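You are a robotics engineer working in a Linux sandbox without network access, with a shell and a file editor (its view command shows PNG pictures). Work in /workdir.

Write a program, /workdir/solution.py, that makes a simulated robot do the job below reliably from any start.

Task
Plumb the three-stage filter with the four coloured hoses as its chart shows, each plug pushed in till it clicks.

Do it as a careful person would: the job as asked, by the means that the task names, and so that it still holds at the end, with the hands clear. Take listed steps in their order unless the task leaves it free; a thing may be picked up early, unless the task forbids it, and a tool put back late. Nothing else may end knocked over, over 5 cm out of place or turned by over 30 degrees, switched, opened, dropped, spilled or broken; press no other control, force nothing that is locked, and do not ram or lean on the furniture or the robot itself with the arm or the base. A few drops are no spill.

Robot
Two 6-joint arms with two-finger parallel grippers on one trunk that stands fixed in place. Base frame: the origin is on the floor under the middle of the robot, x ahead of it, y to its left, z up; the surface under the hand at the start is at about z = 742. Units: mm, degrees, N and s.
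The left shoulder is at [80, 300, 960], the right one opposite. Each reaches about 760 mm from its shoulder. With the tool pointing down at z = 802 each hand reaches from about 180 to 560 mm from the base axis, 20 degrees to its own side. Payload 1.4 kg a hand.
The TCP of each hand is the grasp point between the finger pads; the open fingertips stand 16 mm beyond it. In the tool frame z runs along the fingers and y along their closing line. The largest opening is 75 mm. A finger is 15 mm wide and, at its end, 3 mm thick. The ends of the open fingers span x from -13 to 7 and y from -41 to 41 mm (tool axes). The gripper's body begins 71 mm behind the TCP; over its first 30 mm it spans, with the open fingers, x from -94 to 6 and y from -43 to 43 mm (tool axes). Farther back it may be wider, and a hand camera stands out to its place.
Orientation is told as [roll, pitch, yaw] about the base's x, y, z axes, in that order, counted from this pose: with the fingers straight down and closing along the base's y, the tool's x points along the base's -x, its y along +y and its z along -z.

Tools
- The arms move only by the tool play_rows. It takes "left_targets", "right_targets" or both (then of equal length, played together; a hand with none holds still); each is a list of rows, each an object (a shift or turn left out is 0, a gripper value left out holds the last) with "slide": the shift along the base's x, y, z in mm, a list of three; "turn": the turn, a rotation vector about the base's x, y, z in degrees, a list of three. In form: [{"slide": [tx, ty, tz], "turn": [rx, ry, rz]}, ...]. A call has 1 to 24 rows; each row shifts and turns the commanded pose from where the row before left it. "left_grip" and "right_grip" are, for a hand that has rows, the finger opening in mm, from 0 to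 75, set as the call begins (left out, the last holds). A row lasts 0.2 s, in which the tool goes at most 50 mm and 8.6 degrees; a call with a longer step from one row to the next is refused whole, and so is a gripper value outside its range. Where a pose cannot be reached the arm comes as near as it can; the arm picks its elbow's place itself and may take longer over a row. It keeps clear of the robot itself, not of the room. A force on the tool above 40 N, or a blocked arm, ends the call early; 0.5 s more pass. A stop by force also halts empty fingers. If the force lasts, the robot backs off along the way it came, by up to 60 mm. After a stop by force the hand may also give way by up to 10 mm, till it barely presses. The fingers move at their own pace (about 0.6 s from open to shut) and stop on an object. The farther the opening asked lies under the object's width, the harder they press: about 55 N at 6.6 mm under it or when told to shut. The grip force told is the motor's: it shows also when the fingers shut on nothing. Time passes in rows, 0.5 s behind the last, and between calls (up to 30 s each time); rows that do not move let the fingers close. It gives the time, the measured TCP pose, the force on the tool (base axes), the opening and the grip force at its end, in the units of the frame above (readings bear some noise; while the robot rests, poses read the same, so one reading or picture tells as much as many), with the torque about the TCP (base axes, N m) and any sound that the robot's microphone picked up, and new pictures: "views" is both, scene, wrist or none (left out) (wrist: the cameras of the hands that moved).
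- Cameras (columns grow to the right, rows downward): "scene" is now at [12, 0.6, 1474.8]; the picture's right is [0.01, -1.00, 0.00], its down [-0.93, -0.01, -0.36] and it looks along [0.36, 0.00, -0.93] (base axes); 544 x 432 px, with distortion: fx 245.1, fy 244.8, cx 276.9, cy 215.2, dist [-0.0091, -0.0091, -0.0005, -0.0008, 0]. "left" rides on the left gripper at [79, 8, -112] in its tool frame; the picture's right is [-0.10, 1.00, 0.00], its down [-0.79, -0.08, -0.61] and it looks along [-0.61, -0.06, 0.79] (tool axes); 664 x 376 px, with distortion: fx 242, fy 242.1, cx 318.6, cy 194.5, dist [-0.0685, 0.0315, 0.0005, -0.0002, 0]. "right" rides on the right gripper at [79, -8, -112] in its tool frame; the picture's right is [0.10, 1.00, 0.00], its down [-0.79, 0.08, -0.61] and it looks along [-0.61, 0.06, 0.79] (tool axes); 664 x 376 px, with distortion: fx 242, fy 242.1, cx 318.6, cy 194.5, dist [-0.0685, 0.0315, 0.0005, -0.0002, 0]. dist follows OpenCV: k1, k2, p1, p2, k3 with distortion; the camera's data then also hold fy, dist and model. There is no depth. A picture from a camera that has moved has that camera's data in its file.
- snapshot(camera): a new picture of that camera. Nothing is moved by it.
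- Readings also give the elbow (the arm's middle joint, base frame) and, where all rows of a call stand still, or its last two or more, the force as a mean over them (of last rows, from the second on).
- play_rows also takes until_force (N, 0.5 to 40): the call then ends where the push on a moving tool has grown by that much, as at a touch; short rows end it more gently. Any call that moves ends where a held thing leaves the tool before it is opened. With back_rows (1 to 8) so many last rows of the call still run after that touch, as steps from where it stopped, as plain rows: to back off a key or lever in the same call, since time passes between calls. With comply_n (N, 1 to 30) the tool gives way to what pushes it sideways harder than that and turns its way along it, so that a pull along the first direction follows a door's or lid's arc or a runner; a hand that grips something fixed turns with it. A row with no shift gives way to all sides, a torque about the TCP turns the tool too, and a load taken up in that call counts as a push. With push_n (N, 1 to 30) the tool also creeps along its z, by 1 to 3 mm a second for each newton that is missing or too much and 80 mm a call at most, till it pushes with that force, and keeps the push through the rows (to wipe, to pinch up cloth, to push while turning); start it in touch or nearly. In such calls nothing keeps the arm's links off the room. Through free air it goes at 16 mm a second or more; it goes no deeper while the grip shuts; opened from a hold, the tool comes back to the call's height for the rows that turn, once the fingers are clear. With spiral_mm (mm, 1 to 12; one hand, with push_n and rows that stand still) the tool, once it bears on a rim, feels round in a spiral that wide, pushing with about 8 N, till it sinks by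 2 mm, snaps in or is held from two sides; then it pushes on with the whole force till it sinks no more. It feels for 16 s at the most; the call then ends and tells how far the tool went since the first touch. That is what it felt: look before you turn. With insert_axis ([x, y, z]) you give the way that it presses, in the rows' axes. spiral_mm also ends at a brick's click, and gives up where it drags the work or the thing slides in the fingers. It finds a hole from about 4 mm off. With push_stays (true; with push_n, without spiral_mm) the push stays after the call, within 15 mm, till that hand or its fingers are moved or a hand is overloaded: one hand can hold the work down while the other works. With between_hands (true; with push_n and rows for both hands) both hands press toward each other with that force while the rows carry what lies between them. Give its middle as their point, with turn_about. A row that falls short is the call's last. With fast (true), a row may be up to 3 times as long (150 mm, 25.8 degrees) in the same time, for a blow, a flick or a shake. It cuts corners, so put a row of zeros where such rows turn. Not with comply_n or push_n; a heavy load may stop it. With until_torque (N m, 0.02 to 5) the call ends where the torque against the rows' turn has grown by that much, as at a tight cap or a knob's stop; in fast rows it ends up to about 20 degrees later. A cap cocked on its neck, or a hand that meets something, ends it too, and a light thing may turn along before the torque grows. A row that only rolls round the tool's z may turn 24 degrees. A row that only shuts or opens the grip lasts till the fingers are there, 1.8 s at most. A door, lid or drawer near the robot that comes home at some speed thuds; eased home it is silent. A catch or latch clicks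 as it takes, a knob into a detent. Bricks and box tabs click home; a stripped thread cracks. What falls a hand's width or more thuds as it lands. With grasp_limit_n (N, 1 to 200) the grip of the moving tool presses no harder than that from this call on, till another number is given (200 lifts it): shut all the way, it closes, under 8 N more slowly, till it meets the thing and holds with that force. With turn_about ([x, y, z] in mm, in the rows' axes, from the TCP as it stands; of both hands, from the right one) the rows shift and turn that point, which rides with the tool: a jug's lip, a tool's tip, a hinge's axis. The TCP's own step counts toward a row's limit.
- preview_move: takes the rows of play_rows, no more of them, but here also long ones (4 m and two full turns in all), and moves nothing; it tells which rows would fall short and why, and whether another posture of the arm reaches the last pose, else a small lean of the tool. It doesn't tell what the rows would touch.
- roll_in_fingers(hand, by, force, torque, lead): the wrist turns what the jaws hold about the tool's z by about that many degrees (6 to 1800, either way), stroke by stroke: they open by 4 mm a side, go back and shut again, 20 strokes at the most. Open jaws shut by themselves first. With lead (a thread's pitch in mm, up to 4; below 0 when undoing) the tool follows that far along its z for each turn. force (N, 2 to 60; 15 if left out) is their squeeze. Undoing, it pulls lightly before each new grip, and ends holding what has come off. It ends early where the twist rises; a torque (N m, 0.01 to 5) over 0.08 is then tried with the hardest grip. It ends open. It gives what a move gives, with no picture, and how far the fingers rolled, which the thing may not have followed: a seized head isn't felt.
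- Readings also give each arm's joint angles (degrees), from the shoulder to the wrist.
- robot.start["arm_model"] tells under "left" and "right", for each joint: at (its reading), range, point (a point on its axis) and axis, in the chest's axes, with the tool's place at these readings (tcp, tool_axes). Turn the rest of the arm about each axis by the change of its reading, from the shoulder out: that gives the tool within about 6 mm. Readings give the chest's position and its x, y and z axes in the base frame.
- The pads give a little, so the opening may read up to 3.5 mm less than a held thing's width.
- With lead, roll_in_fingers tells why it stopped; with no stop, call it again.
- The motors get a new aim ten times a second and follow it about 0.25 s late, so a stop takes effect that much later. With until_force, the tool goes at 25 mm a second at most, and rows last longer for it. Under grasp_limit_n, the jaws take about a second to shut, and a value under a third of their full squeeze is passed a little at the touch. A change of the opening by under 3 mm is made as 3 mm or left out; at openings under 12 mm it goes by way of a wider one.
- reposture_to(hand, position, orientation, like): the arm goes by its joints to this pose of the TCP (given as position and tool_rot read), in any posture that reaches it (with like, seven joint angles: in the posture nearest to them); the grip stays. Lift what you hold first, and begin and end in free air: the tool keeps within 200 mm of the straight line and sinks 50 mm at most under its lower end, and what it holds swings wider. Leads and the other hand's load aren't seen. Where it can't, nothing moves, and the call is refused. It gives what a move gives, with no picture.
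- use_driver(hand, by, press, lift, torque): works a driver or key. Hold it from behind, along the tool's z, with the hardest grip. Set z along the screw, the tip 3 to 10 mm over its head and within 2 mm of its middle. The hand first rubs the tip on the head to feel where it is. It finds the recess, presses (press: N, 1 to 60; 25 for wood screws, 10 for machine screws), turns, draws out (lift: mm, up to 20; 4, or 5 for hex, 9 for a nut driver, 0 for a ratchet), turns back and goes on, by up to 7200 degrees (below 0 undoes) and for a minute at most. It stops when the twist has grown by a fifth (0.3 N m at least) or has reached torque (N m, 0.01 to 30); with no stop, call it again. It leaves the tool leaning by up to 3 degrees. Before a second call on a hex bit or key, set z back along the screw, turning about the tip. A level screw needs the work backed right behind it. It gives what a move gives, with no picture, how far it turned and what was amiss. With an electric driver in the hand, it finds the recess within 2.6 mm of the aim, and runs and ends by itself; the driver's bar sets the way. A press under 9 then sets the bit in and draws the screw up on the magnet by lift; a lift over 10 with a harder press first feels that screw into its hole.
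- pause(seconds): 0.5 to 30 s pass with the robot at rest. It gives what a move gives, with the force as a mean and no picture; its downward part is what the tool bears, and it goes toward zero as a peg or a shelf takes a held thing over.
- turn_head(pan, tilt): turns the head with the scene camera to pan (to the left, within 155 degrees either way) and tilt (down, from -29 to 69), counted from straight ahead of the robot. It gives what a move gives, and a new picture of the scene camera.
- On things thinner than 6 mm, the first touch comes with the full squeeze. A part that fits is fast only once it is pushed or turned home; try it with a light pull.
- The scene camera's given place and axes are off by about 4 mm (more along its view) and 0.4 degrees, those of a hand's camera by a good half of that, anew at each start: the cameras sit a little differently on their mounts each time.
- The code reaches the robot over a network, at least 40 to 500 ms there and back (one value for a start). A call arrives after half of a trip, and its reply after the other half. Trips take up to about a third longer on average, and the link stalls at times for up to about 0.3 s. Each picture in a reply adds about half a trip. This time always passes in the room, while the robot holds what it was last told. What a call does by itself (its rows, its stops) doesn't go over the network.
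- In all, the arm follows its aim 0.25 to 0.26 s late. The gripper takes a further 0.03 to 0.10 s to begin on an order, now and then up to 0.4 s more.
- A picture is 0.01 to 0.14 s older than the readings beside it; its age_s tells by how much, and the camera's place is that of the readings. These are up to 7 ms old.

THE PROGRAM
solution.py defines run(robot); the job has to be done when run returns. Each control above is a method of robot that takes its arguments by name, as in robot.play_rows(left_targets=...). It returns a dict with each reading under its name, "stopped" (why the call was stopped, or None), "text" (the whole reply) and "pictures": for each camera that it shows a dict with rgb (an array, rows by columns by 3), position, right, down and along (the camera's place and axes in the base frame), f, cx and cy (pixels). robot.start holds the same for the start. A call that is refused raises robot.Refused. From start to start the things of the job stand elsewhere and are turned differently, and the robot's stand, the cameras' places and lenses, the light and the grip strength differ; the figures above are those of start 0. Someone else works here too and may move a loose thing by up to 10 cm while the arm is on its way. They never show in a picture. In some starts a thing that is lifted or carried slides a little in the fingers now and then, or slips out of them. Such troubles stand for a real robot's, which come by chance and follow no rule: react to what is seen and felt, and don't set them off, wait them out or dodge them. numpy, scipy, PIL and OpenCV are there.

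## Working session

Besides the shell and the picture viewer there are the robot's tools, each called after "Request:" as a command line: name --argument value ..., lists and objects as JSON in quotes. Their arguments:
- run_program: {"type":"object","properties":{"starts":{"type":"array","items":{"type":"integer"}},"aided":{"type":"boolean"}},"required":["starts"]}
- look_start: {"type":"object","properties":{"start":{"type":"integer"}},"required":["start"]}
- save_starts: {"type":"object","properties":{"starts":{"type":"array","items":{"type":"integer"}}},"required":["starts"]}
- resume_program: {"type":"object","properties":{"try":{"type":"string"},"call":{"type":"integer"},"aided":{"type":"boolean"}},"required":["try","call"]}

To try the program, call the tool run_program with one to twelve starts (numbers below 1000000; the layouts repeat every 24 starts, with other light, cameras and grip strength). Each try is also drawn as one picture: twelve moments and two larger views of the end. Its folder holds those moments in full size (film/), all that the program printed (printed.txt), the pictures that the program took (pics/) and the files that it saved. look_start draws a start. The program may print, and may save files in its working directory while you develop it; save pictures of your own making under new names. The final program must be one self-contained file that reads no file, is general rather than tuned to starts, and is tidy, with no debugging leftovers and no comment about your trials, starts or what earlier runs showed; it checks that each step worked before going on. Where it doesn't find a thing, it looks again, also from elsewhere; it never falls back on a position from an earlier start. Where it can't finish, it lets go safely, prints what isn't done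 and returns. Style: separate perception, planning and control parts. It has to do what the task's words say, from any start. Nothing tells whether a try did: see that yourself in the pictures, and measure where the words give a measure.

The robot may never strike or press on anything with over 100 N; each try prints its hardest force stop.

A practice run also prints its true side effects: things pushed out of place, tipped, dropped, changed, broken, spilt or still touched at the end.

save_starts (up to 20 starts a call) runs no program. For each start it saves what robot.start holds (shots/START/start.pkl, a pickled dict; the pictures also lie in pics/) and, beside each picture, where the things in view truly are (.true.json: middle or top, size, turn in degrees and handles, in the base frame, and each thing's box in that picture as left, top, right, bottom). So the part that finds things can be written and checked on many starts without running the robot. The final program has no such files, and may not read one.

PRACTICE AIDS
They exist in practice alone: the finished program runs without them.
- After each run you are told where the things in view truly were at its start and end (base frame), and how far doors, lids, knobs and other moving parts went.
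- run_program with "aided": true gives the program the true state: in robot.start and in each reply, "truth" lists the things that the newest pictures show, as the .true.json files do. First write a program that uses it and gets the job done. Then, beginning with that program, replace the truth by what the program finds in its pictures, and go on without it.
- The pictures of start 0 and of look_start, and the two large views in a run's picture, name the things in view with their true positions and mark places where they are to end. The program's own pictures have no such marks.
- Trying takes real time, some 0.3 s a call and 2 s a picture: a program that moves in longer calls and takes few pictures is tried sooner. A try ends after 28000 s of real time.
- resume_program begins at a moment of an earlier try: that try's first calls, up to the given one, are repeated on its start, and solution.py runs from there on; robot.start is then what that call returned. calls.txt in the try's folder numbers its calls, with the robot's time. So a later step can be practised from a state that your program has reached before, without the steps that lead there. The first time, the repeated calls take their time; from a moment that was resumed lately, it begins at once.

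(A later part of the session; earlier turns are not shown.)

```bash
cd /workdir && sed -n 1,205p solution.py
```

```text
"""Plumb the three-stage filter with the four coloured hoses as its chart shows."""

import heapq
import itertools
from collections import Counter, namedtuple

import cv2
import numpy as np
from scipy.optimize import least_squares
from scipy.spatial import cKDTree
from scipy.spatial.transform import Rotation


# ---------------------------------------------------------------- geometry

X, Y, Z = np.eye(3)
TOOL_DOWN = np.diag([-1.0, 1.0, -1.0])


def unit_vector(v):
    v = np.asarray(v, float)
    return v / max(np.linalg.norm(v), 1e-9)


def turn(rotvec):
    """Rotation matrix of a rotation vector in degrees."""
    return Rotation.from_rotvec(rotvec, degrees=True).as_matrix()


def turn_between(start, end):
    """Rotation vector (degrees) that takes one set of axes to another."""
    return Rotation.from_matrix(end @ start.T).as_rotvec(degrees=True)


def heading(yaw, rise=0.0):
    a, b = np.radians([yaw, rise])
    return np.array([np.cos(a) * np.cos(b), np.sin(a) * np.cos(b), np.sin(b)])


def angles_of(direction):
    """Yaw and rise of a direction, in degrees."""
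    return (np.degrees(np.arctan2(direction[1], direction[0])),
            np.degrees(np.arcsin(np.clip(direction[2], -1, 1))))


def hand_axes(yaw=0.0, lean=0.0, roll=0.0):
    """Tool axes with the fingers leaning ahead from the vertical, then rolled
    about the heading (positive: the wrist goes to the left), then yawed."""
    return turn(Z * yaw) @ turn(-X * roll) @ turn(-Y * lean) @ TOOL_DOWN


class Pose:
    """A place and a set of axes (the columns of R)."""

    def __init__(self, p, R):
        self.p, self.R = np.asarray(p, float), np.asarray(R, float)

    def __matmul__(self, other):
        return Pose(self.out(other.p), self.R @ other.R)

    def inverse(self):
        return Pose(-self.R.T @ self.p, self.R.T)

    def out(self, points):
        return np.asarray(points, float) @ self.R.T + self.p

    def into(self, points):
        return (np.asarray(points, float) - self.p) @ self.R

    def moved(self, shift=(0, 0, 0), rotvec=(0, 0, 0)):
        return Pose(self.p + shift, turn(rotvec) @ self.R)


# ---------------------------------------------------------------- what the things look like
# The filter's frame: origin on the front faces, in the middle of the row of
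# ports; x into the filter, y to the left, z up.

PORT_Y = (190, 127, 83, 22, -22, -83, -127, -190)
PORT_HEIGHT = 127.5
TABLE_Z = -PORT_HEIGHT
HEAD_TOP, LID_LABEL_X = 30, 19
FILTER_REACH, HOSE_REACH = 620, 220
HOSE_FIELD = (-330, -5), (-480, 480)
STAGES = (('SEDIMENT', 'blue', 105), ('CARBON', 'green', 0), ('SOFTENER', 'purple', -105))
CANISTER_X, CANISTER_R = 36.0, 29.6
HOSE_COLOURS = ('red', 'yellow', 'green', 'blue')
HUES = dict(red=1, yellow=46, green=131, blue=217, purple=286)

# A plug's outline as (place along its axis from its middle, radius).
BODY = ((-22.5, 4.8), (-17.0, 8.0), (8.7, 8.0), (9.5, 7.2))
STEM = ((9.5, 4.0), (20.0, 4.0), (22.5, 2.6))
REAR, SHOULDER, TIP = BODY[0][0], BODY[-1][0], STEM[-1][0]
BODY_R, HOSE_R = 8.0, 3.0
GRASP_AT = -12

# The gripper in tool axes: its housing, and a finger from its inner face outward.
HOUSING = np.array([(x, y, z) for x in (-94, 8) for y in (-43, 43) for z in (-90, -64)]
                   + [(x, y, -130) for x in (-80, -8) for y in (-25, 25)], float)
FINGER = np.array([(6, 0, 16), (6, 3, 16), (-13, 0, 16), (-13, 3, 16), (8, 21, -47), (6, 24, -64),
                   (6, 0, -64), (-84, 0, -64), (-84, 22, -64)], float)


def gripper_parts(gap):
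    """Corner points of the gripper's convex parts, in tool axes."""
    left = FINGER + Y * gap / 2
    return [HOUSING, left, left * (1, -1, 1)]


LETTER_WIDTH = dict(I=28, N=72, O=78, U=72, T=61, M=83, A=72, S=67, W=94, H=72, E=67, R=72, D=72,
                    C=72, B=72, F=61)
MARK_STEP = 0.3


def lettering(word, width, height, stroke):
    """A word in bold capitals as ink (0 to 1), drawn to fill width by height mm."""
    cells = []
    for letter in word:
        sheet = np.zeros((260, 260), np.uint8)
        cv2.putText(sheet, letter, (40, 200), cv2.FONT_HERSHEY_SIMPLEX, 6, 255, int(150 * stroke))
        if letter == '1':
            cv2.line(sheet, (70, 200), (142, 200), 255, int(130 * stroke))
        rows, columns = np.nonzero(sheet)
        ink = sheet[rows.min():rows.max() + 1, columns.min():columns.max() + 1]
        cell = LETTER_WIDTH.get(letter, 56)
        bearing = 1 if letter in 'AWT' else 4 if letter in 'OSC' else 7
        ink = cv2.resize(ink, (cell - 2 * bearing, 70), interpolation=cv2.INTER_AREA)
        cells.append(np.pad(ink, ((0, 0), (bearing, bearing))))
    line = np.hstack(cells)
    columns = np.nonzero(line.any(axis=0))[0]
    size = (round(width / MARK_STEP), round(height / MARK_STEP))
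    return cv2.resize(line[:, columns[0]:columns[-1] + 1], size, interpolation=cv2.INTER_AREA) / 255.0


def ring(inner, outer):
    side = np.arange(-outer, outer + MARK_STEP / 2, MARK_STEP)
    radius = np.hypot(*np.meshgrid(side - side.mean(), side - side.mean()))
    return ((radius >= inner) & (radius <= outer)).astype(float)


class Mark:
    """A printed mark on the filter: sample points in its frame and their brightness."""

    def __init__(self, name, ink, margin, y, z, on_canister=False, coarse=True):
        ink = np.pad(ink, round(margin / MARK_STEP))
        across, up = np.meshgrid(*[MARK_STEP * ((n - 1) / 2 - np.arange(n)) for n in ink.shape[::-1]])
        across, up = across.ravel(), up.ravel()
        depth = np.zeros_like(across)
        if on_canister:
            depth = CANISTER_X - CANISTER_R * np.cos(across / CANISTER_R)
            across = CANISTER_R * np.sin(across / CANISTER_R)
        self.name, self.coarse, self.on_canister = name, coarse, on_canister
        self.centre = np.array([depth.min(), y, z])
        self.points = np.c_[depth, y + across, z + up]
        self.ink = ink.ravel()


def filter_marks():
    marks = [Mark('mains', lettering('MAINS', 39, 8.6, 0.2), 2, PORT_Y[0], 20.2),
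             Mark('washer', lettering('WASHER', 39, 6.4, 0.2), 2, PORT_Y[7] + 0.7, 20.1)]
    for port, y in enumerate(PORT_Y):
        if port in (0, 7):
            marks.append(Mark(port, -ring(0, 4.2), 5, y, 0))
        else:
            marks.append(Mark(port, ring(4.4, 5.6), 3, y, 0, coarse=False))
            word, width, shift = ('IN', 14, 0) if port % 2 else ('OUT', 29, 0.2)
            marks.append(Mark(f'{word}{port}', lettering(word, width, 10.2, 0.2), 3.5, y + shift, 19.9))
    for number, (word, _, y) in enumerate(STAGES, 1):
        height = 7.5 if len(word) < 7 else 6
        marks.append(Mark(f'digit{number}', lettering(str(number), 12.5, 17, 0.2), 2.4, y + 0.2, -64.9, True))
        marks.append(Mark(word, lettering(word, 46, height, 0.2), 3, y + 0.2, -82.7, True))
    return marks


def rings(profile):
    around = np.linspace(0, 2 * np.pi, 28, endpoint=False)
    return np.array([(s, r * np.cos(a), r * np.sin(a)) for s, r in profile for a in around])


BODY_POINTS, STEM_POINTS = rings(BODY), rings(STEM)
NECK_POINTS = rings(((REAR - 14, HOSE_R), (REAR, HOSE_R)))
HOSE_START_POINTS = rings(((REAR - 25, HOSE_R + 2.5), (REAR, HOSE_R + 1)))


class Plug:
    """A plug's middle and the direction of its stem."""

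    def __init__(self, centre, direction, score=0.0):
        self.centre, self.direction, self.score = np.asarray(centre, float), unit_vector(direction), score

    def at(self, along):
        return self.centre + along * self.direction

    def frame(self):
        side = unit_vector(np.cross(Z if abs(self.direction[2]) < 0.98 else X, self.direction))
        return Pose(self.centre, np.c_[self.direction, side, np.cross(self.direction, side)])

    def carried(self, pose):
        """The same plug in the frame that this pose leads out to."""
        return Plug(pose.out(self.centre), pose.R @ self.direction, self.score)

    def lowest(self):
        rise = self.direction[2]
        return self.centre[2] + min(s * rise - r * np.sqrt(1 - rise ** 2) for s, r in BODY + STEM)
```

```bash
cd /workdir && sed -n 950,1250p solution.py
```

```text
# ---------------------------------------------------------------- planning: how a plug is held

PINCH = np.array([-1.0, 0.0, 9.0])              # tool axes: where a plug's axis should pass between the pads
LEAST_LEAN, BEST_LEAN, FLAT_LEAN = 28, 35, 55   # of the fingers for pushing a plug in, from square to it
OVER_LOOPS, CARRY_Z, CARRY_X = 55, 115, -72
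CAMERA_BOX = np.array([(x, y, z) for x in (63, 95) for y in (-24, 24) for z in (-128, -96)] + [(0, 0, -120)], float)


class Grasp(namedtuple('Grasp', 'lean roll left right')):
    """The hand's lean and roll against a plug, and how far to its left and right the open fingers stand."""

    @property
    def opening(self):
        return self.left + self.right

    def pose(self, plug):
        """The hand's pose, raised as far as the table asks, and by how much it was raised."""
        frame = plug.frame()
        axes = frame.R @ hand_axes(0, self.lean, self.roll)
        pose = Pose(plug.at(GRASP_AT) - axes @ (PINCH + Y * (self.right - self.left) / 2), axes)
        up = np.cross(plug.direction, axes[:, 1])
        lowest = pose.out(np.vstack(gripper_parts(self.opening)))[:, 2].min()
        raised = max(0.0, min(TABLE_Z, plug.lowest()) + 1.5 - lowest) / up[2]
        return pose.moved(raised * up), raised


def pointing_in(x, y, z):
    """A plug that points toward the filter, with its tip at this place."""
    return Plug((x - TIP, y, z), X)


def hand_for(held, plug):
    """The upright hand's pose that brings a held plug to where this plug is."""
    lean = np.degrees(np.arctan2(held.direction[2], -held.direction[0]))
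    axes = plug.frame().R @ hand_axes(0, lean)
    axes = turn(np.degrees(np.cross(axes @ held.direction, plug.direction))) @ axes
    return Pose(plug.centre - axes @ held.centre, axes)


def hose_line(one, other):
    """Points along a springy hose between two plugs, with the plugs themselves."""
    t = np.linspace(0, 1, 36)[:, None]
    a, b, c, d = one.at(REAR), one.at(REAR - 200), other.at(REAR - 200), other.at(REAR)
    line = (1 - t) ** 3 * a + 3 * t * (1 - t) ** 2 * b + 3 * t ** 2 * (1 - t) * c + t ** 3 * d
    return np.vstack([one.at(0), one.at(-11), line - 25 * np.sin(np.pi * t) ** 2 * Z, other.at(-11), other.at(0)])


def hand_points(opening):
    """Points that fill the gripper and its camera, in tool axes."""
    parts = gripper_parts(opening) + [CAMERA_BOX]
    return np.array([a + t * (b - a) for part in parts for a, b in itertools.combinations(part, 2)
                     for t in (0, 0.25, 0.5, 0.75, 1)])


def grasp_cost(plug, grasp, points, hoses):
    """How awkward a grasp is; infinite where the hand would meet the filter or the table."""
    pose, raised = grasp.pose(plug)
    hand = pose.out(points)
    at_filter = (hand[:, 0] > -7) & (np.abs(hand[:, 1]) < 240) & (hand[:, 2] < HEAD_TOP + 10)
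    if at_filter.any() or raised > 7.5:
        return np.inf
    cost = ((grasp.lean - BEST_LEAN) / 9) ** 2 + (grasp.roll / 16) ** 2 + max(0.0, raised - 4.5) ** 2 / 4
    cost += sum(max(0.0, 14 - width) for width in (grasp.left, grasp.right)) / 3
    hoses = hoses[np.linalg.norm(hoses - plug.at(REAR - 10), axis=1) > 45]
    if len(hoses):
        tree = cKDTree(hand)
        nearest = min(tree.query(hoses - Z * lift)[0].min() for lift in (0, 30, 60, 90))
        cost += (max(0.0, 20 - nearest) / 8) ** 2
    return cost


def grasps_for(plug, room, hoses):
    """The ways to take a plug, with their costs. room is the free distance on its left and right."""
    left, right = (float(np.clip((BODY_R + free - 5) / 2, 10, 19)) for free in room)
    points = hand_points(left + right)
    found = []
    for lean, roll in itertools.product((10, 20, 28, 35, 42, 50), (0, 10, -10, 20, -20, 30, -30)):
        grasp = Grasp(lean, roll, min(left, 19 - 0.3 * roll), min(right, 19 + 0.3 * roll))
        found.append((grasp_cost(plug, grasp, points, hoses), grasp))
    return sorted(way for way in found if np.isfinite(way[0]))


def leftmost_first(plugs):
    """A hose's plugs in the order in which they lie as seen along their heading."""
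    left = np.cross(Z, sum(plug.direction for plug in plugs))
    return sorted(plugs, key=lambda plug: -plug.centre @ left)


# ---------------------------------------------------------------- control: one arm

JOINT_STIFFNESS = np.array([80, 80, 80, 10, 10, 10.0])      # N m per radian
JOINT_PRELOAD = np.array([0.9, 0.9, 0.9, 1.6, 1.6, 1.6])    # degrees; more than friction can hold back
BRISK, CAREFUL, SLOW = 35, 14, 5                            # mm a row
MOST_ROWS, JOINT_MARGIN = 24, 4
WRIST_LEVER = 200                       # how far behind the TCP the hand's twist against its reading arises
ROBOT_FRONT, ROBOT_TOP = 200, 878       # base frame: the hand's camera keeps ahead of the one or over the other


class Chain:
    """An arm's kinematics in the base frame."""

    def __init__(self, model, chest):
        self.moving = [k for k, (low, high) in enumerate(model['range']) if high > low]
        self.rest = np.array(model['at'])[self.moving]
        self.range = np.array(model['range'])[self.moving]
        self.points = chest.out(np.array(model['point'])[self.moving])
        self.axes = np.array([chest.R @ unit_vector(model['axis'][k]) for k in self.moving])
        self.tool = chest @ Pose(model['tcp'], Rotation.from_matrix(np.array(model['tool_axes']).T).as_matrix())

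    def forward(self, joints):
        """The tool's pose and the Jacobian (mm and radians per radian)."""
        link, points, axes = Pose(np.zeros(3), np.eye(3)), [], []
        for point, axis, swing in zip(self.points, self.axes, turn(self.axes * (joints - self.rest)[:, None])):
            points.append(link.out(point))
            axes.append(link.R @ axis)
            link = link @ Pose(point - swing @ point, swing)
        tool = link @ self.tool
        return tool, np.vstack([np.cross(axes, tool.p - points).T, np.transpose(axes)])

    def pose(self, joints):
        return self.forward(joints)[0]

    def solve(self, pose, joints):
        """Joint angles for a pose, found from the given ones; None where it is out of reach."""
        joints = np.array(joints, float)
        for _ in range(30):
            tool, jacobian = self.forward(joints)
            off = np.r_[pose.p - tool.p, np.radians(turn_between(tool.R, pose.R))]
            if np.abs(off[:3]).max() < 0.01 and np.abs(off[3:]).max() < 1e-4:
                return joints
            joints += np.clip(np.degrees(np.linalg.lstsq(jacobian, off, rcond=None)[0]), -15, 15)
        return None

    def margin(self, joints):
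        return -1.0 if joints is None else min((joints - self.range[:, 0]).min(), (self.range[:, 1] - joints).min())

    def lead(self, joints, force):
        """How far the soft joints must be told to go on for the tool to push with this force."""
        return np.degrees(self.forward(joints)[1][:3].T @ force / 1000 / JOINT_STIFFNESS)


class Arm:
    """Moves one hand in the filter's frame. The motors' readings are off, so every picture
    in which the filter is recognised renews a correction from read to true pose."""

    def __init__(self, robot, side):
        self.robot, self.side, start = robot, side, robot.start
        chest = Pose(start['chest position'], np.array(start['chest axes']).T)
        self.chain = Chain(start['arm_model'][side], chest)
        self.frame = Pose(np.zeros(3), np.eye(3))
        self.shift, self.twist = np.zeros(3), np.zeros(3)
        self.heard = ''
        self.note(start)
        self.camera = self.read.inverse() @ View(start['pictures'][side]).pose

    def note(self, reply):
        reading = lambda name: reply[f'{self.side}_{name}']
        axes = Rotation.from_euler('xyz', reading('tool_rot'), degrees=True).as_matrix() @ TOOL_DOWN
        self.read = Pose(reading('position'), axes)
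        self.joints = np.array(reading('joint angles'))[self.chain.moving]
        self.gap = reading('finger_gap')
        self.stopped = reply.get('stopped')
        self.fell_short = 'out of reach' in reply.get('text', '')
        self.heard += str(reply.get('heard') or '')

    def rise(self, axes):
        """How far the twist lifts the fingers of a hand with these axes."""
        return Z * np.cross(np.radians(self.twist), WRIST_LEVER * axes[:, 2])

    @property
    def pose(self):
        read = self.frame.inverse() @ self.read
        return read.moved(self.shift + self.rise(read.R), self.twist)

    def as_read(self, pose):
        turned = pose.moved(rotvec=-self.twist)
        return self.frame @ turned.moved(-self.shift - self.rise(turned.R))

    def joints_for(self, pose):
        return self.chain.solve(self.as_read(pose), self.joints)

    def picture(self):
        reply = self.robot.snapshot(camera=self.side)
        self.heard += str(reply.get('heard') or '')
        view = View(reply['pictures'][self.side], self.pose @ self.camera)
        view.hide(gripper_parts(self.gap), self.camera, 1)
        return view

    def correct(self, view):
        true, read = view.pose @ self.camera.inverse(), self.frame.inverse() @ self.read
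        self.twist = turn_between(read.R, true.R)
        self.shift = true.p - read.p - self.rise(read.R)

    def centre_camera(self, aside):
        """Take in that the middle between the fingers is seen so far along the tool's y."""
        self.shift = self.shift + aside * self.pose.R[:, 1]
        self.camera = self.camera.moved(-aside * Y)

    def play(self, path, pace, grip=None, **options):
        """Shift the command by the steps of a path of base-frame poses. Tells whether it ran to its end."""
        rows = []
        for start, end in zip(path, path[1:]):
            slide, swing = end.p - start.p, turn_between(start.R, end.R)
            count = int(max(np.linalg.norm(slide) / pace, np.linalg.norm(swing) / min(pace / 3, 8)) + 1)
            rows += [dict(slide=(slide / count).tolist(), turn=(swing / count).tolist())] * count
        if grip is not None:
            options[f'{self.side}_grip'] = float(grip)
        for first in range(0, len(rows), MOST_ROWS):
            self.note(self.robot.play_rows(**{f'{self.side}_targets': rows[first:first + MOST_ROWS]}, **options))
            if self.stopped or self.fell_short:
                return False
        return True

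    def move(self, *poses, pace=BRISK, grip=None):
        """Go by way of these poses; a corner that is out of reach is cut. Tells whether the hand arrived."""
        for first in range(len(poses)):
            if self.play([self.read] + [self.as_read(pose) for pose in poses[first:]], pace, grip):
                return True
            if self.stopped:
                break
        return False

    def swing_to(self, pose):
        """Go by the joints, where the straight way is barred. Tells whether the hand arrived."""
        end = self.as_read(pose)
        angles = Rotation.from_matrix(end.R @ TOOL_DOWN.T).as_euler('xyz', degrees=True)
        try:
            self.note(self.robot.reposture_to(hand=self.side, position=end.p.tolist(), orientation=angles.tolist()))
        except self.robot.Refused:
            return False
        return not self.stopped

    def grip(self, opening, **options):
        return self.play([self.read, self.read], SLOW, opening, **options)

    def run_up(self, pose, way, back):
        """For each joint, the turn with which it comes to a pose along this way."""
        end, start = self.joints_for(pose), self.joints_for(pose.moved(-back * way))
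        if end is None or start is None:
            return np.zeros(6)
        return np.where(end > start, 1, -1) * np.maximum(np.abs(end - start), JOINT_PRELOAD)

    def come_to(self, pose, run_up, pace=SLOW):
        """Move so that each joint ends its way turning as in run_up. Friction then holds the hand
        back alike each time, and a second call takes out what the first one left."""
        joints = self.joints_for(pose)
        if joints is None:
            return False
        end = self.as_read(pose)
        start = self.chain.pose(joints - run_up)
        return self.play([self.read, start, start, end], pace)

    def meets_robot(self, pose):
        x, _, z = self.as_read(pose).out(self.camera.p)
        return x < ROBOT_FRONT and z < ROBOT_TOP

    def reaches(self, pose):
        joints = self.chain.solve(self.as_read(pose), self.chain.rest)
        return self.chain.margin(joints) > JOINT_MARGIN and not self.meets_robot(pose)


class Push:
    """A straight push toward the filter. Each soft joint is told to lead by what its share
    of the load bends it, so the hand neither tilts nor bears sideways."""

    def __init__(self, arm):
        self.arm, self.way, self.joints = arm, arm.frame.R @ X, arm.joints
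        self.start = self.aim = arm.chain.pose(arm.joints)
        self.force = 0.0

    @property
    def advance(self):
        return (self.arm.chain.pose(self.arm.joints).p - self.start.p) @ self.way

    def ramp(self, start, end):
        return list(np.linspace(start, end, int(abs(end - start) / 4.5) + 2)[1:])

    def play(self, forces, advance, pace):
        chain = self.arm.chain
        joints = chain.solve(self.start.moved(advance * self.way), self.joints)
        path = [self.aim] + [chain.pose(joints + chain.lead(joints, force * self.way)) for force in forces]
        self.aim, self.force = path[-1], forces[-1]
        if not self.arm.play(path, pace):
            self.aim, self.force = chain.pose(self.arm.joints), 0.0

    def to(self, force, advance, pace=2 * SLOW):
        """Push with this force, the hand being so far ahead of where it began."""
        self.play(self.ramp(self.force, force), advance, pace)

    def thrust(self, force):
        """Push (or pull) hard for two seconds. It is let off within the call, or the arm counts as blocked."""
        forces = self.ramp(self.force, force) + [force] * 10 + self.ramp(force, 8 * np.sign(force))
        self.play(forces, self.advance, 45)

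    def ease(self, back):
        self.to(0, self.advance - back, CAREFUL)


# ---------------------------------------------------------------- control: what a hand does
```

```bash
cd /workdir && sed -n 1250,1851p solution.py
```

```text
# ---------------------------------------------------------------- control: what a hand does

HOVER = 30
NEAREST_LOOK, NEAREST_TIP = 228, 392        # base frame: of a hand that looks, and of a plug that is laid down
HOLD_GAP = (12.0, 17.5)
SAME_PLUG = (24, 14, 14)                    # how far off a plug may be seen again: along, aside and up
ENTERED, STAYS_IN, NEARLY_HOME, HOME = 2.4, 6.0, 10.5, 12.0     # how deep a plug is in its port, mm
THRUSTS = (17, 22, 26, 28.5, 31, 34)        # N
VIEWPOINTS = ((0, 0, 0, 18), (45, 0, 0, 12), (10, 80, -18, 18), (10, -80, 18, 18))   # back, aside, yaw, lean
SEARCH = ((0, 0), (0, 1.8), (0, -1.8), (1.8, 0), (-1.8, 0))                          # round a port, y and z


class Setback(Exception):
    """A step went wrong in a way that a new look and another try may mend."""


class Hand:
    """An arm with its camera and the plug that it holds (in tool axes)."""

    def __init__(self, robot, side, locator, plugged):
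        self.arm, self.sign = Arm(robot, side), SIDES[side]
        self.locator, self.plugged = locator, plugged
        self.colour = self.held = None
        self.resting = False

    def look(self):
        view = self.arm.picture()
        if self.locator.locate(view, self.plugged):
            self.arm.correct(view)
        return view

    def go(self, *poses, **options):
        self.resting = False
        if not self.arm.move(*poses, **options):
            raise Setback('the hand met something' if self.arm.stopped else 'a place is out of reach')

    def overhead(self):
        """The pose straight over the hand from which it can travel."""
        pose = self.arm.pose
        return pose.moved(Z * max(0.0, OVER_LOOPS - pose.p[2]))

    def own_side(self, y):
        """The nearest y at which the hand works with ease."""
        middle = self.arm.frame.p[1]
        return self.sign * max(self.sign * (y + middle), -85) - middle

    def rest(self):
        """Go out of the other hand's way and out of the head's view. Tells whether it got there."""
        if not self.resting:
            rest = self.arm.frame.inverse() @ Pose((260, 520 * self.sign, 980), hand_axes(40 * self.sign, 25))
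            self.resting = self.arm.move(self.overhead(), rest) or self.arm.swing_to(rest)
        return self.resting

    def go_to_look(self, x, y, yaw, lean, z=OVER_LOOPS):
        """Take the open hand over a place, leaning it more where the wrist asks for that."""
        x = max(x, NEAREST_LOOK - self.arm.frame.p[0])
        poses = [Pose((x, self.own_side(y), z), hand_axes(yaw, lean + more)) for more in range(0, 30, 3)]
        self.go(self.overhead(), next(filter(self.arm.reaches, poses), poses[-1]), grip=75)

    def survey(self, colour, place, count):
        """Look down on a place, from elsewhere too, till so many plugs of a colour are seen."""
        best = None, []
        for back, aside, yaw, lean in VIEWPOINTS:
            self.go_to_look(min(place[0] - 30, -150) - back, place[1] + aside, yaw, lean)
            view = self.look()
            plugs = find_plugs(view, colour)[:count] if view.located else []
            if len(plugs) > len(best[1]):
                best = view, plugs
            if len(plugs) == count:
                break
        return best

    def look_down(self, y):
        """A view straight down on where the hoses' bends lie."""
        self.go_to_look(-185, y, 0, -5)
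        return self.arm.picture()

    def find_again(self, colour, plug, survey):
        """The plug as it is seen from just over it."""
        view = self.look()
        found = find_plugs(view, colour) + [fit_plug([view], colour, plug, on_table, (9, 6, 3, 2, 2))]
        found = [p for p in found if p.score > 0.45 and p.direction @ plug.direction > 0.88
                 and np.linalg.norm(plug.frame().into(p.centre) / SAME_PLUG) < 1]
        if not found:
            raise Setback('the plug is no longer where it was seen')
        if view.located:
            both = refine_plug([survey, view], colour, found[0])
            if both.score > 0.65 and both.lowest() > TABLE_Z - 4.5:
                return both
        return found[0]

    def pick(self, colour, plug, grasp, survey):
        arm = self.arm
        pose, raised = grasp.pose(plug)
        self.go(self.overhead(), pose.moved(Z * (OVER_LOOPS - pose.p[2])), grip=grasp.opening)
        self.go(pose.moved(Z * (HOVER + 25)), pace=2 * CAREFUL)
        run_up = arm.run_up(pose, -Z, 20)
        for _ in range(3):
            arm.come_to(pose.moved(Z * HOVER), run_up, CAREFUL)
            plug = self.find_again(colour, plug, survey)
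            while grasp.lean > 5 and arm.meets_robot(grasp.pose(plug)[0]):
                grasp = grasp._replace(lean=grasp.lean - 2)
            pose, raised = grasp.pose(plug)
            if np.linalg.norm(arm.pose.p - pose.p - Z * HOVER) < 6:
                break
        low = pose.moved(-Z * min(raised, 2.5))
        arm.come_to(low, run_up)
        short = arm.pose.p[2] - low.p[2]
        if arm.stopped or short > 9:
            raise Setback('a finger came down on something')
        arm.move(arm.pose.moved(Z * (max(short, 0) + 2.5)), pace=SLOW)
        seen = plug.carried(arm.pose.inverse())
        arm.grip(0)
        self.colour, self.held = colour, Plug(seen.centre * (1, 0, 1), seen.direction * (1, 0, 1))
        self.check_hold()
        self.go(arm.pose.moved(Z * 45), pace=CAREFUL)
        self.see_held()

    def holds(self):
        return HOLD_GAP[0] < self.arm.gap < HOLD_GAP[1]

    def check_hold(self):
        if not self.holds():
            raise Setback(f'the fingers hold no plug (opening {self.arm.gap:.0f} mm)')

    def see_held(self):
        """Renew how the plug sits in the fingers; gives the place of its tip."""
        self.check_hold()
        view = self.look()
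        held = find_held(view, self.colour, self.arm.pose, self.held)
        if held.score < 0.35:
            raise Setback('the plug is not seen in the fingers')
        aside = float(np.clip(held.at(GRASP_AT)[1], -3, 3))
        self.arm.centre_camera(aside)
        self.held = Plug(held.centre - aside * Y, held.direction, held.score)
        return self.tip()

    def tip(self):
        return self.arm.pose.out(self.held.at(TIP))

    def bring(self, *places, pace=CAREFUL):
        """Take the held plug by way of these places."""
        self.go(*[hand_for(self.held, place) for place in places], pace=pace)
        self.check_hold()

    def carry(self, y, z):
        """Lift the plug to a height, turn it toward the filter and take it sideways."""
        start = self.own_side(self.tip()[1])
        self.bring(pointing_in(CARRY_X, start, z), pointing_in(CARRY_X, y, z), pace=1.5 * CAREFUL)

    def lower(self, *places):
        """Lay the plug on the table under the last of these places."""
        self.bring(*places)
        self.look()
        self.bring(Plug((*places[-1].centre[:2], TABLE_Z + BODY_R + 4), places[-1].direction))
        self.let_go()

    def set_down(self, y):
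        """Lay the plug down pointing at the filter, far enough from the robot to be taken again."""
        x = float(np.clip(NEAREST_TIP - self.arm.frame.p[0], CARRY_X, -40))
        self.lower(pointing_in(CARRY_X, y, TABLE_Z + 90), pointing_in(x, y, TABLE_Z + 60))

    def let_go(self):
        self.arm.grip(max(32, self.arm.gap))
        self.held = None
        self.arm.move(self.arm.pose.moved((-6, 0, 40)), pace=CAREFUL)

    def line_up(self, tip, run_up, within):
        """Bring the held plug's tip to a place, the plug square to the filter."""
        arm = self.arm
        for _ in range(3):
            axes = hand_for(self.held, pointing_in(*tip)).R
            for _ in range(4):
                arm.come_to(Pose(tip - axes @ self.held.at(TIP), axes), run_up)
                if arm.stopped or np.linalg.norm((self.tip() - tip)[1:]) < within:
                    break
            off = self.see_held() - tip
            if np.linalg.norm(off[1:]) < 1.3 * within and abs(off[0]) < 4:
                break

    def touch_face(self, spot, run_up):
        """Touch the filter's face with the tip, which tells how far the plug stands out of the fingers."""
        self.line_up(spot - 6 * X, run_up, 2.0)
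        push = Push(self.arm)
        push.to(3.5, 10, 3)
        tip = self.see_held()
        sight = self.held.at(TIP) - self.arm.camera.p
        slide = -sight * np.clip(tip[0], -10, 10) / (self.arm.pose.R @ sight)[0]
        self.held = Plug(self.held.centre + slide, self.held.direction)
        push.ease(10)

    def insert(self, port):
        """Put the held plug into a port, push it home and let go. Tells whether it clicked."""
        mouth = np.array([0.0, PORT_Y[port], 0.0])
        self.bring(pointing_in(*mouth + (-30, 0, 8)))
        self.see_held()
        run_up = self.arm.run_up(hand_for(self.held, pointing_in(*mouth)), X, 12)
        for aside, up in SEARCH:
            self.touch_face(mouth + 11 * Z, run_up)
            touched = self.held
            self.line_up(mouth + (-4, aside, up), run_up, 0.9)
            self.arm.heard = ''
            push = Push(self.arm)
            push.to(2, 7, 2)
            push.to(10, 10)
            depth = self.see_held()[0]
            if ENTERED < depth < STAYS_IN:
                push.thrust(THRUSTS[0] - 2)
                depth = max(self.see_held()[0], self.arm.pose.out(touched.at(TIP))[0])
            if depth > STAYS_IN or self.clicked():
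                self.press(push)
                if self.clicked() or self.see_held()[0] > STAYS_IN:
                    push.ease(3)
                    self.let_go()
                    return self.clicked()
            push.ease(12)
        raise Setback('the plug did not go into its port')

    def clicked(self):
        return 'snap' in self.arm.heard or 'click' in self.arm.heard

    def press(self, push):
        """Push harder and harder till the plug clicks."""
        for force in THRUSTS:
            if not self.clicked():
                push.thrust(force)

    def take_in_port(self, port, lean):
        """Grip a plug that sits in its port."""
        arm = self.arm
        pose, _ = Grasp(lean, 0, 15, 15).pose(plug_in_port(port, 11))
        self.go(self.overhead(), pose.moved((-8, 0, OVER_LOOPS)), grip=30)
        run_up = arm.run_up(pose, -Z, 20)
        arm.come_to(pose.moved(Z * 35), run_up, CAREFUL)
        self.look()
        arm.come_to(pose, run_up)
        arm.grip(0)
        arm.heard = ''
        if not self.holds():
            self.let_go()
            raise Setback('the plug is not in its port')

    def press_home(self, port):
        """Take a plug that sits in its port anew, with flatter fingers, and push it home. Tells whether it clicked."""
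        self.take_in_port(port, FLAT_LEAN)
        push = Push(self.arm)
        self.press(push)
        push.ease(3)
        self.let_go()
        return self.clicked()

    def pull_out(self, colour, port):
        self.take_in_port(port, BEST_LEAN)
        self.colour, self.held = colour, plug_in_port(port).carried(self.arm.pose.inverse())
        pull = Push(self.arm)
        for force in THRUSTS[:4]:
            pull.thrust(-force)
            if self.see_held()[0] < 0:
                return pull.ease(10)
        pull.ease(-3)
        self.let_go()
        raise Setback('the plug does not come out of its port')

    def recover(self, aside):
        """After a setback: lay what is held down, so far to the side, and open the fingers."""
        try:
            if self.held is not None and self.holds() and self.arm.pose.p[2] > TABLE_Z + 35:
                _, y, z = self.tip()
                self.bring(pointing_in(CARRY_X, y, z))
                self.set_down(y + aside)
        except Setback as setback:
            print(f'Letting go: {setback}.')
        if self.held is not None or self.arm.gap < 20:
            self.let_go()


# ---------------------------------------------------------------- the job

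TABLE_HEIGHT = 742
HEAD_TURNS = ((0, 60), (14, 64), (-14, 64), (0, 68))
MOST_STEPS, MOST_PRESSES, MOST_UNHOOKINGS, MOST_SETBACKS = 60, 3, 4, 4


class Job:
    def __init__(self, robot):
        self.robot = robot
        self.plugged = {}               # port: whether its plug has clicked
        locator = Locator()
        self.hands = {side: Hand(robot, side, locator, self.plugged) for side in SIDES}
        self.frame = self.chart = None
        self.colour = None              # of the hose that is being worked on
        self.parking = []
        self.tried, self.setbacks, self.pressed = Counter(), Counter(), Counter()
        self.unhookings, self.tidied = 0, set()
        self.random = np.random.default_rng(0)

    def overviews(self):
        """Pictures from the head with the arms out of the way: first as it stands, then turned."""
        for hand in self.hands.values():
            hand.rest()
        yield View(self.robot.snapshot(camera='scene')['pictures']['scene'])
        for pan, tilt in HEAD_TURNS:
            yield View(self.robot.turn_head(pan=pan, tilt=tilt)['pictures']['scene'])

    def study(self):
        """Find the filter, read its chart and see where a hose can be laid aside."""
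        for hand in self.hands.values():
            hand.arm.frame = Pose((0, 0, TABLE_HEIGHT + PORT_HEIGHT), np.eye(3))
        for view in self.overviews():
            self.frame = self.frame or find_filter(view, TABLE_HEIGHT)
            self.chart = self.chart or read_chart(view)
            if self.frame and self.chart:
                view.pose = self.frame.inverse() @ view.pose
                clear = min((1, -1), key=lambda sign: clutter(view, sign * FAR_PARKING))
                self.parking = [clear * FAR_PARKING, -clear * NEAR_PARKING]
                for hand in self.hands.values():
                    hand.arm.frame = self.frame
                return True
        return False

    def take(self, side):
        """This hand, with the other one out of its way."""
        if not all(hand.rest() for other, hand in self.hands.items() if other != side):
            raise Setback('the other hand is in the way')
        return self.hands[side]

    def working_side(self, y):
        return 'left' if y + self.frame.p[1] > 0 else 'right'

    def places_of(self, colours):
        """Where (x, y) the loose plugs of these colours lie, and where their hoses' bends."""
        places, bends = {}, {}
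        for view in self.overviews():
            view.pose = self.frame.inverse() @ view.pose
            for colour in colours:
                found = plug_places(view, colour)
                if found:
                    places[colour] = np.mean(found, axis=0)
                    bends[colour] = bend_place(view, colour, places[colour])
            if len(places) == len(colours):
                break
        for colour, y in itertools.product(colours, (200, 0, -200)):
            if colour not in places:
                _, plugs = self.take(self.working_side(y)).survey(colour, (-120, y), 1)
                if plugs:
                    places[colour], bends[colour] = plugs[0].centre[:2], plugs[0].at(-150)[:2]
        if len(places) < len(colours):
            raise Setback('a hose is not to be seen')
        return places, bends

    def crossings_of(self, places):
        """Where the loose hoses lie across each other, as seen from close by at two places."""
        if len(places) < 2:
            return []
        ys = sorted(place[1] for place in places.values())
        close = [y for pair in zip(ys, ys[1:]) if pair[1] - pair[0] < 280 for y in pair]
        if not close:
            return []
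        middle = (close[0] + close[-1]) / 2
        hand = self.take(self.working_side(middle))
        found = []
        for y in (middle + 85 * hand.sign, middle - 85 * hand.sign):
            found += find_crossings(hand.look_down(y), list(places))
        return found

    def hoses_in_air(self, colour, plug):
        """Points along the hoses that hang from the filter; this plug is the loose end of its hose."""
        lines = [np.zeros((0, 3))]
        for other, ports in self.chart.items():
            ends = [plug_in_port(port) for port in ports if port in self.plugged]
            if ends and other == colour:
                ends.append(plug)
            if len(ends) == 2:
                lines.append(hose_line(*ends))
        return np.vstack(lines)

    def choose_grasp(self, first, colour, view, plugs, goals, least_lean):
        """The best hand, plug and grasp with which the plug can then be taken to the goals."""
        options = []
        for plug in plugs:
            room = room_beside(view, plug, HOSE_COLOURS)
            for cost, grasp in grasps_for(plug, room, self.hoses_in_air(colour, plug)):
                cost += self.random.random() * min(self.setbacks[colour], 4)
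                if grasp.lean >= least_lean:
                    options += [(cost + 1.5 * (side != first), side, plug, grasp) for side in SIDES]
        for cost, side, plug, grasp in sorted(options, key=lambda option: option[0]):
            pose, _ = grasp.pose(plug)
            held = plug.carried(pose.inverse())
            poses = [pose, pose.moved(Z * (OVER_LOOPS - pose.p[2]))] + [hand_for(held, goal) for goal in goals]
            if all(map(self.hands[side].arm.reaches, poses)):
                return side, plug, grasp
        return None

    def fetch(self, side, colour, view, plugs, goals, least_lean=0):
        """Pick one of these plugs up. Gives the hand and the plug, or None where no grasp will do."""
        choice = self.choose_grasp(side, colour, view, plugs, goals, least_lean)
        if choice is None:
            return None
        chosen, plug, grasp = choice
        hand = self.take(chosen)
        if chosen != side:
            hand.survey(colour, plug.centre, 1)
        hand.pick(colour, plug, grasp, view)
        return hand, plug

    def survey(self, side, colour, place, count):
        view, plugs = self.take(side).survey(colour, place, count)
        if not plugs:
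            raise Setback(f'no {colour} plug is seen')
        return view, leftmost_first(plugs)

    def unhook(self, crossings, places):
        """Of two hooked hoses, one is on top at the crossing next to the plugs. Its plug is lifted
        over the other hose's leg, after which that other hose lies wholly on top."""
        self.unhookings += 1
        middle = (places[crossings[0].upper] + places[crossings[0].lower]) / 2
        upper, lower, place = min(crossings, key=lambda crossing: np.linalg.norm(crossing.place[:2] - middle))
        pivot = np.mean([crossing.place for crossing in crossings if crossing.upper == lower], axis=0)
        side = self.working_side(middle[1])
        _, others = self.survey(side, lower, places[lower], 2)
        view, plugs = self.survey(side, upper, places[upper], 2)
        if len(plugs) < 2 or len(others) < 2:
            raise Setback('not all plugs of the hooked hoses are seen')
        plug = min(plugs, key=lambda p: np.linalg.norm(p.at(-np.linalg.norm(place - p.centre)) - place))
        way = unhooking_way(plug, pivot, others)
        fetched = self.fetch(side, upper, view, [plug], way + [Plug(way[-1].centre - 33 * Z, way[-1].direction)])
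        if fetched is None:
            raise Setback(f'the hooked {upper} hose lies where it cannot be grasped')
        hand, _ = fetched
        hand.bring(*way[:-1], pace=CAREFUL / 2)
        hand.lower(way[-1])

    def shift(self, side, colour, view, plugs, spot):
        """Lay a hose down at a spot, its plugs toward the filter."""
        fetched = self.fetch(side, colour, view, plugs, [pointing_in(CARRY_X, spot, CARRY_Z)])
        if fetched is None:
            raise Setback(f'the {colour} hose lies where it cannot be grasped')
        hand, plug = fetched
        y = spot + (0 if len(plugs) == 1 else 38 if plug is plugs[0] else -38)
        hand.carry(y, CARRY_Z)
        hand.set_down(y)

    def begin_hose(self, step, place):
        """Shift a hose, or put its first plug in so that the second trails on the free side.
        A hose that lies badly for that is first laid down anew."""
        colour, side, spot, free = step
        view, plugs = self.survey(side, colour, place, 2)
        if spot is not None:
            return self.shift(side, colour, view, plugs, spot)
        port = min(self.chart[colour], key=lambda p: free * PORT_Y[p])
        over = PORT_Y[port] + 30 * free
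        goals = [pointing_in(CARRY_X, over, CARRY_Z), plug_in_port(port)]
        fetched = None
        if len(plugs) == 2 or colour in self.tidied:
            least_lean = 0 if colour in self.tidied else LEAST_LEAN
            fetched = self.fetch(side, colour, view, [plugs[-1 if free > 0 else 0]], goals, least_lean)
        if fetched is None:
            self.tidied.add(colour)
            return self.shift(side, colour, view, plugs, float(place[1]))
        self.tidied.discard(colour)
        hand, _ = fetched
        hand.carry(over, CARRY_Z)
        hand.bring(pointing_in(CARRY_X, over, 8))
        self.plugged[port] = hand.insert(port)

    def ports_of(self, colour):
        """Of a hose that is half plumbed: the empty port, the filled one, and the side where its loose end lies."""
        empty, filled = sorted(self.chart[colour], key=lambda port: port in self.plugged)
        return empty, filled, np.sign(PORT_Y[empty] - PORT_Y[filled])

    def finish_hose(self, colour):
        """Put in the second plug of a hose."""
        port, first, free = self.ports_of(colour)
        place = (-110, PORT_Y[first] + 100 * free)
        if self.setbacks[colour]:
            place = self.places_of([colour])[0][colour]
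        side = next((side for side, hand in self.hands.items() if not hand.resting), self.working_side(place[1]))
        view, plugs = self.survey(side, colour, place, 1)
        fetched = self.fetch(side, colour, view, plugs, [plug_in_port(port)])
        if fetched is None:
            raise Setback(f'the second {colour} plug lies where it cannot be grasped')
        hand, _ = fetched
        hand.carry(PORT_Y[port] + 15 * free, 8)
        self.plugged[port] = hand.insert(port)

    def undo_hose(self, colour):
        """Take the first plug out again and lay the hose down, to begin it afresh."""
        _, port, _ = self.ports_of(colour)
        self.setbacks[colour] = 0
        hand = self.take(self.working_side(PORT_Y[port]))
        hand.pull_out(colour, port)
        del self.plugged[port]
        hand.bring(pointing_in(CARRY_X, PORT_Y[port], 8))
        hand.set_down(PORT_Y[port])

    def press_again(self, port):
        self.pressed[port] += 1
        self.plugged[port] = self.take(self.working_side(PORT_Y[port])).press_home(port)
        if not self.plugged[port]:
            self.inspect([port])

    def inspect(self, ports):
        """Measure how deep a plug sits in each of these ports, and set right what is noted of them."""
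        depths = {port: [] for port in ports}
        middle = float(np.mean([PORT_Y[port] for port in ports]))
        for y in (middle,) if len(ports) <= 2 else (105, -105):
            hand = self.take(self.working_side(y))
            hand.go_to_look(-70, y, 0, 25, OVER_LOOPS + 15)
            view = hand.look()
            for port in ports:
                depth = depth_in_port(view, self.colour_of(port), port) if abs(PORT_Y[port] - y) < 200 else None
                depths[port] += [] if depth is None else [depth]
        for port, seen in depths.items():
            if not seen:
                continue
            if max(seen) == 0:
                self.plugged.pop(port, None)
            elif max(seen) < (NEARLY_HOME if self.plugged.get(port) else HOME):
                self.plugged[port] = False
            else:
                self.plugged[port] = self.plugged.get(port, False) or self.pressed[port] > 0

    def colour_of(self, port):
        return next(colour for colour, ports in self.chart.items() if port in ports)

    def filled(self, colour):
        return sum(port in self.plugged for port in self.chart[colour])

    def unclicked(self):
        return [port for port, clicked in self.plugged.items() if not clicked and self.pressed[port] < MOST_PRESSES]

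    def next_step(self):
        """Do the next thing that the job needs. Tells whether there was any."""
        unclicked = self.unclicked()
        begun = [colour for colour in self.chart if self.filled(colour) == 1]
        loose = [colour for colour in self.chart if self.filled(colour) == 0]
        self.colour = None
        if unclicked:
            self.colour = self.colour_of(unclicked[0])
            self.press_again(unclicked[0])
        elif begun:
            self.colour = begun[0]
            (self.finish_hose if self.setbacks[self.colour] < MOST_SETBACKS else self.undo_hose)(self.colour)
        elif loose:
            places, bends = self.places_of(loose)
            crossings = self.crossings_of(places)
            if hook_among(crossings) and self.unhookings < MOST_UNHOOKINGS:
                self.unhook(hook_among(crossings), places)
            else:
                lies = {colour: Lie(places[colour][1], bends[colour][1]) for colour in loose}
                covers = [crossing[:2] for crossing in crossings]
                step = plan_steps(self.chart, lies, covers, self.frame.p[1], self.parking, self.tried)[0]
                self.colour = step.colour
                self.tried[step] += 1
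                self.begin_hose(step, places[step.colour])
        else:
            self.inspect(range(len(PORT_Y)))
            return len(self.plugged) < len(PORT_Y) or bool(self.unclicked())
        return True

    def recover(self):
        """Empty the hands after a setback, and see how the hose that was worked on now stands."""
        colour = self.colour
        aside = 60 * self.ports_of(colour)[2] if colour and self.filled(colour) == 1 else 0
        for hand in self.hands.values():
            hand.recover(aside)
        if colour:
            self.inspect(self.chart[colour])

    def work(self):
        upset = False
        for _ in range(MOST_STEPS):
            try:
                if upset:
                    upset = False
                    self.recover()
                if not self.next_step():
                    break
                self.setbacks[self.colour] = 0
            except Setback as setback:
                print(f'Trying again: {setback}.')
                self.setbacks[self.colour] += 1
                upset = True
        for hand in self.hands.values():
            hand.recover(0)
            hand.rest()

    def report(self):
        for colour, ports in self.chart.items():
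            for port in ports:
                if not self.plugged.get(port):
                    state = 'has not clicked' if port in self.plugged else 'is not in'
                    print(f'Not done: the {colour} plug for port {port + 1} from the left {state}.')


def run(robot):
    job = Job(robot)
    if not job.study():
        print('Not done: the filter or its chart was not found.')
        return
    job.work()
    job.report()
```

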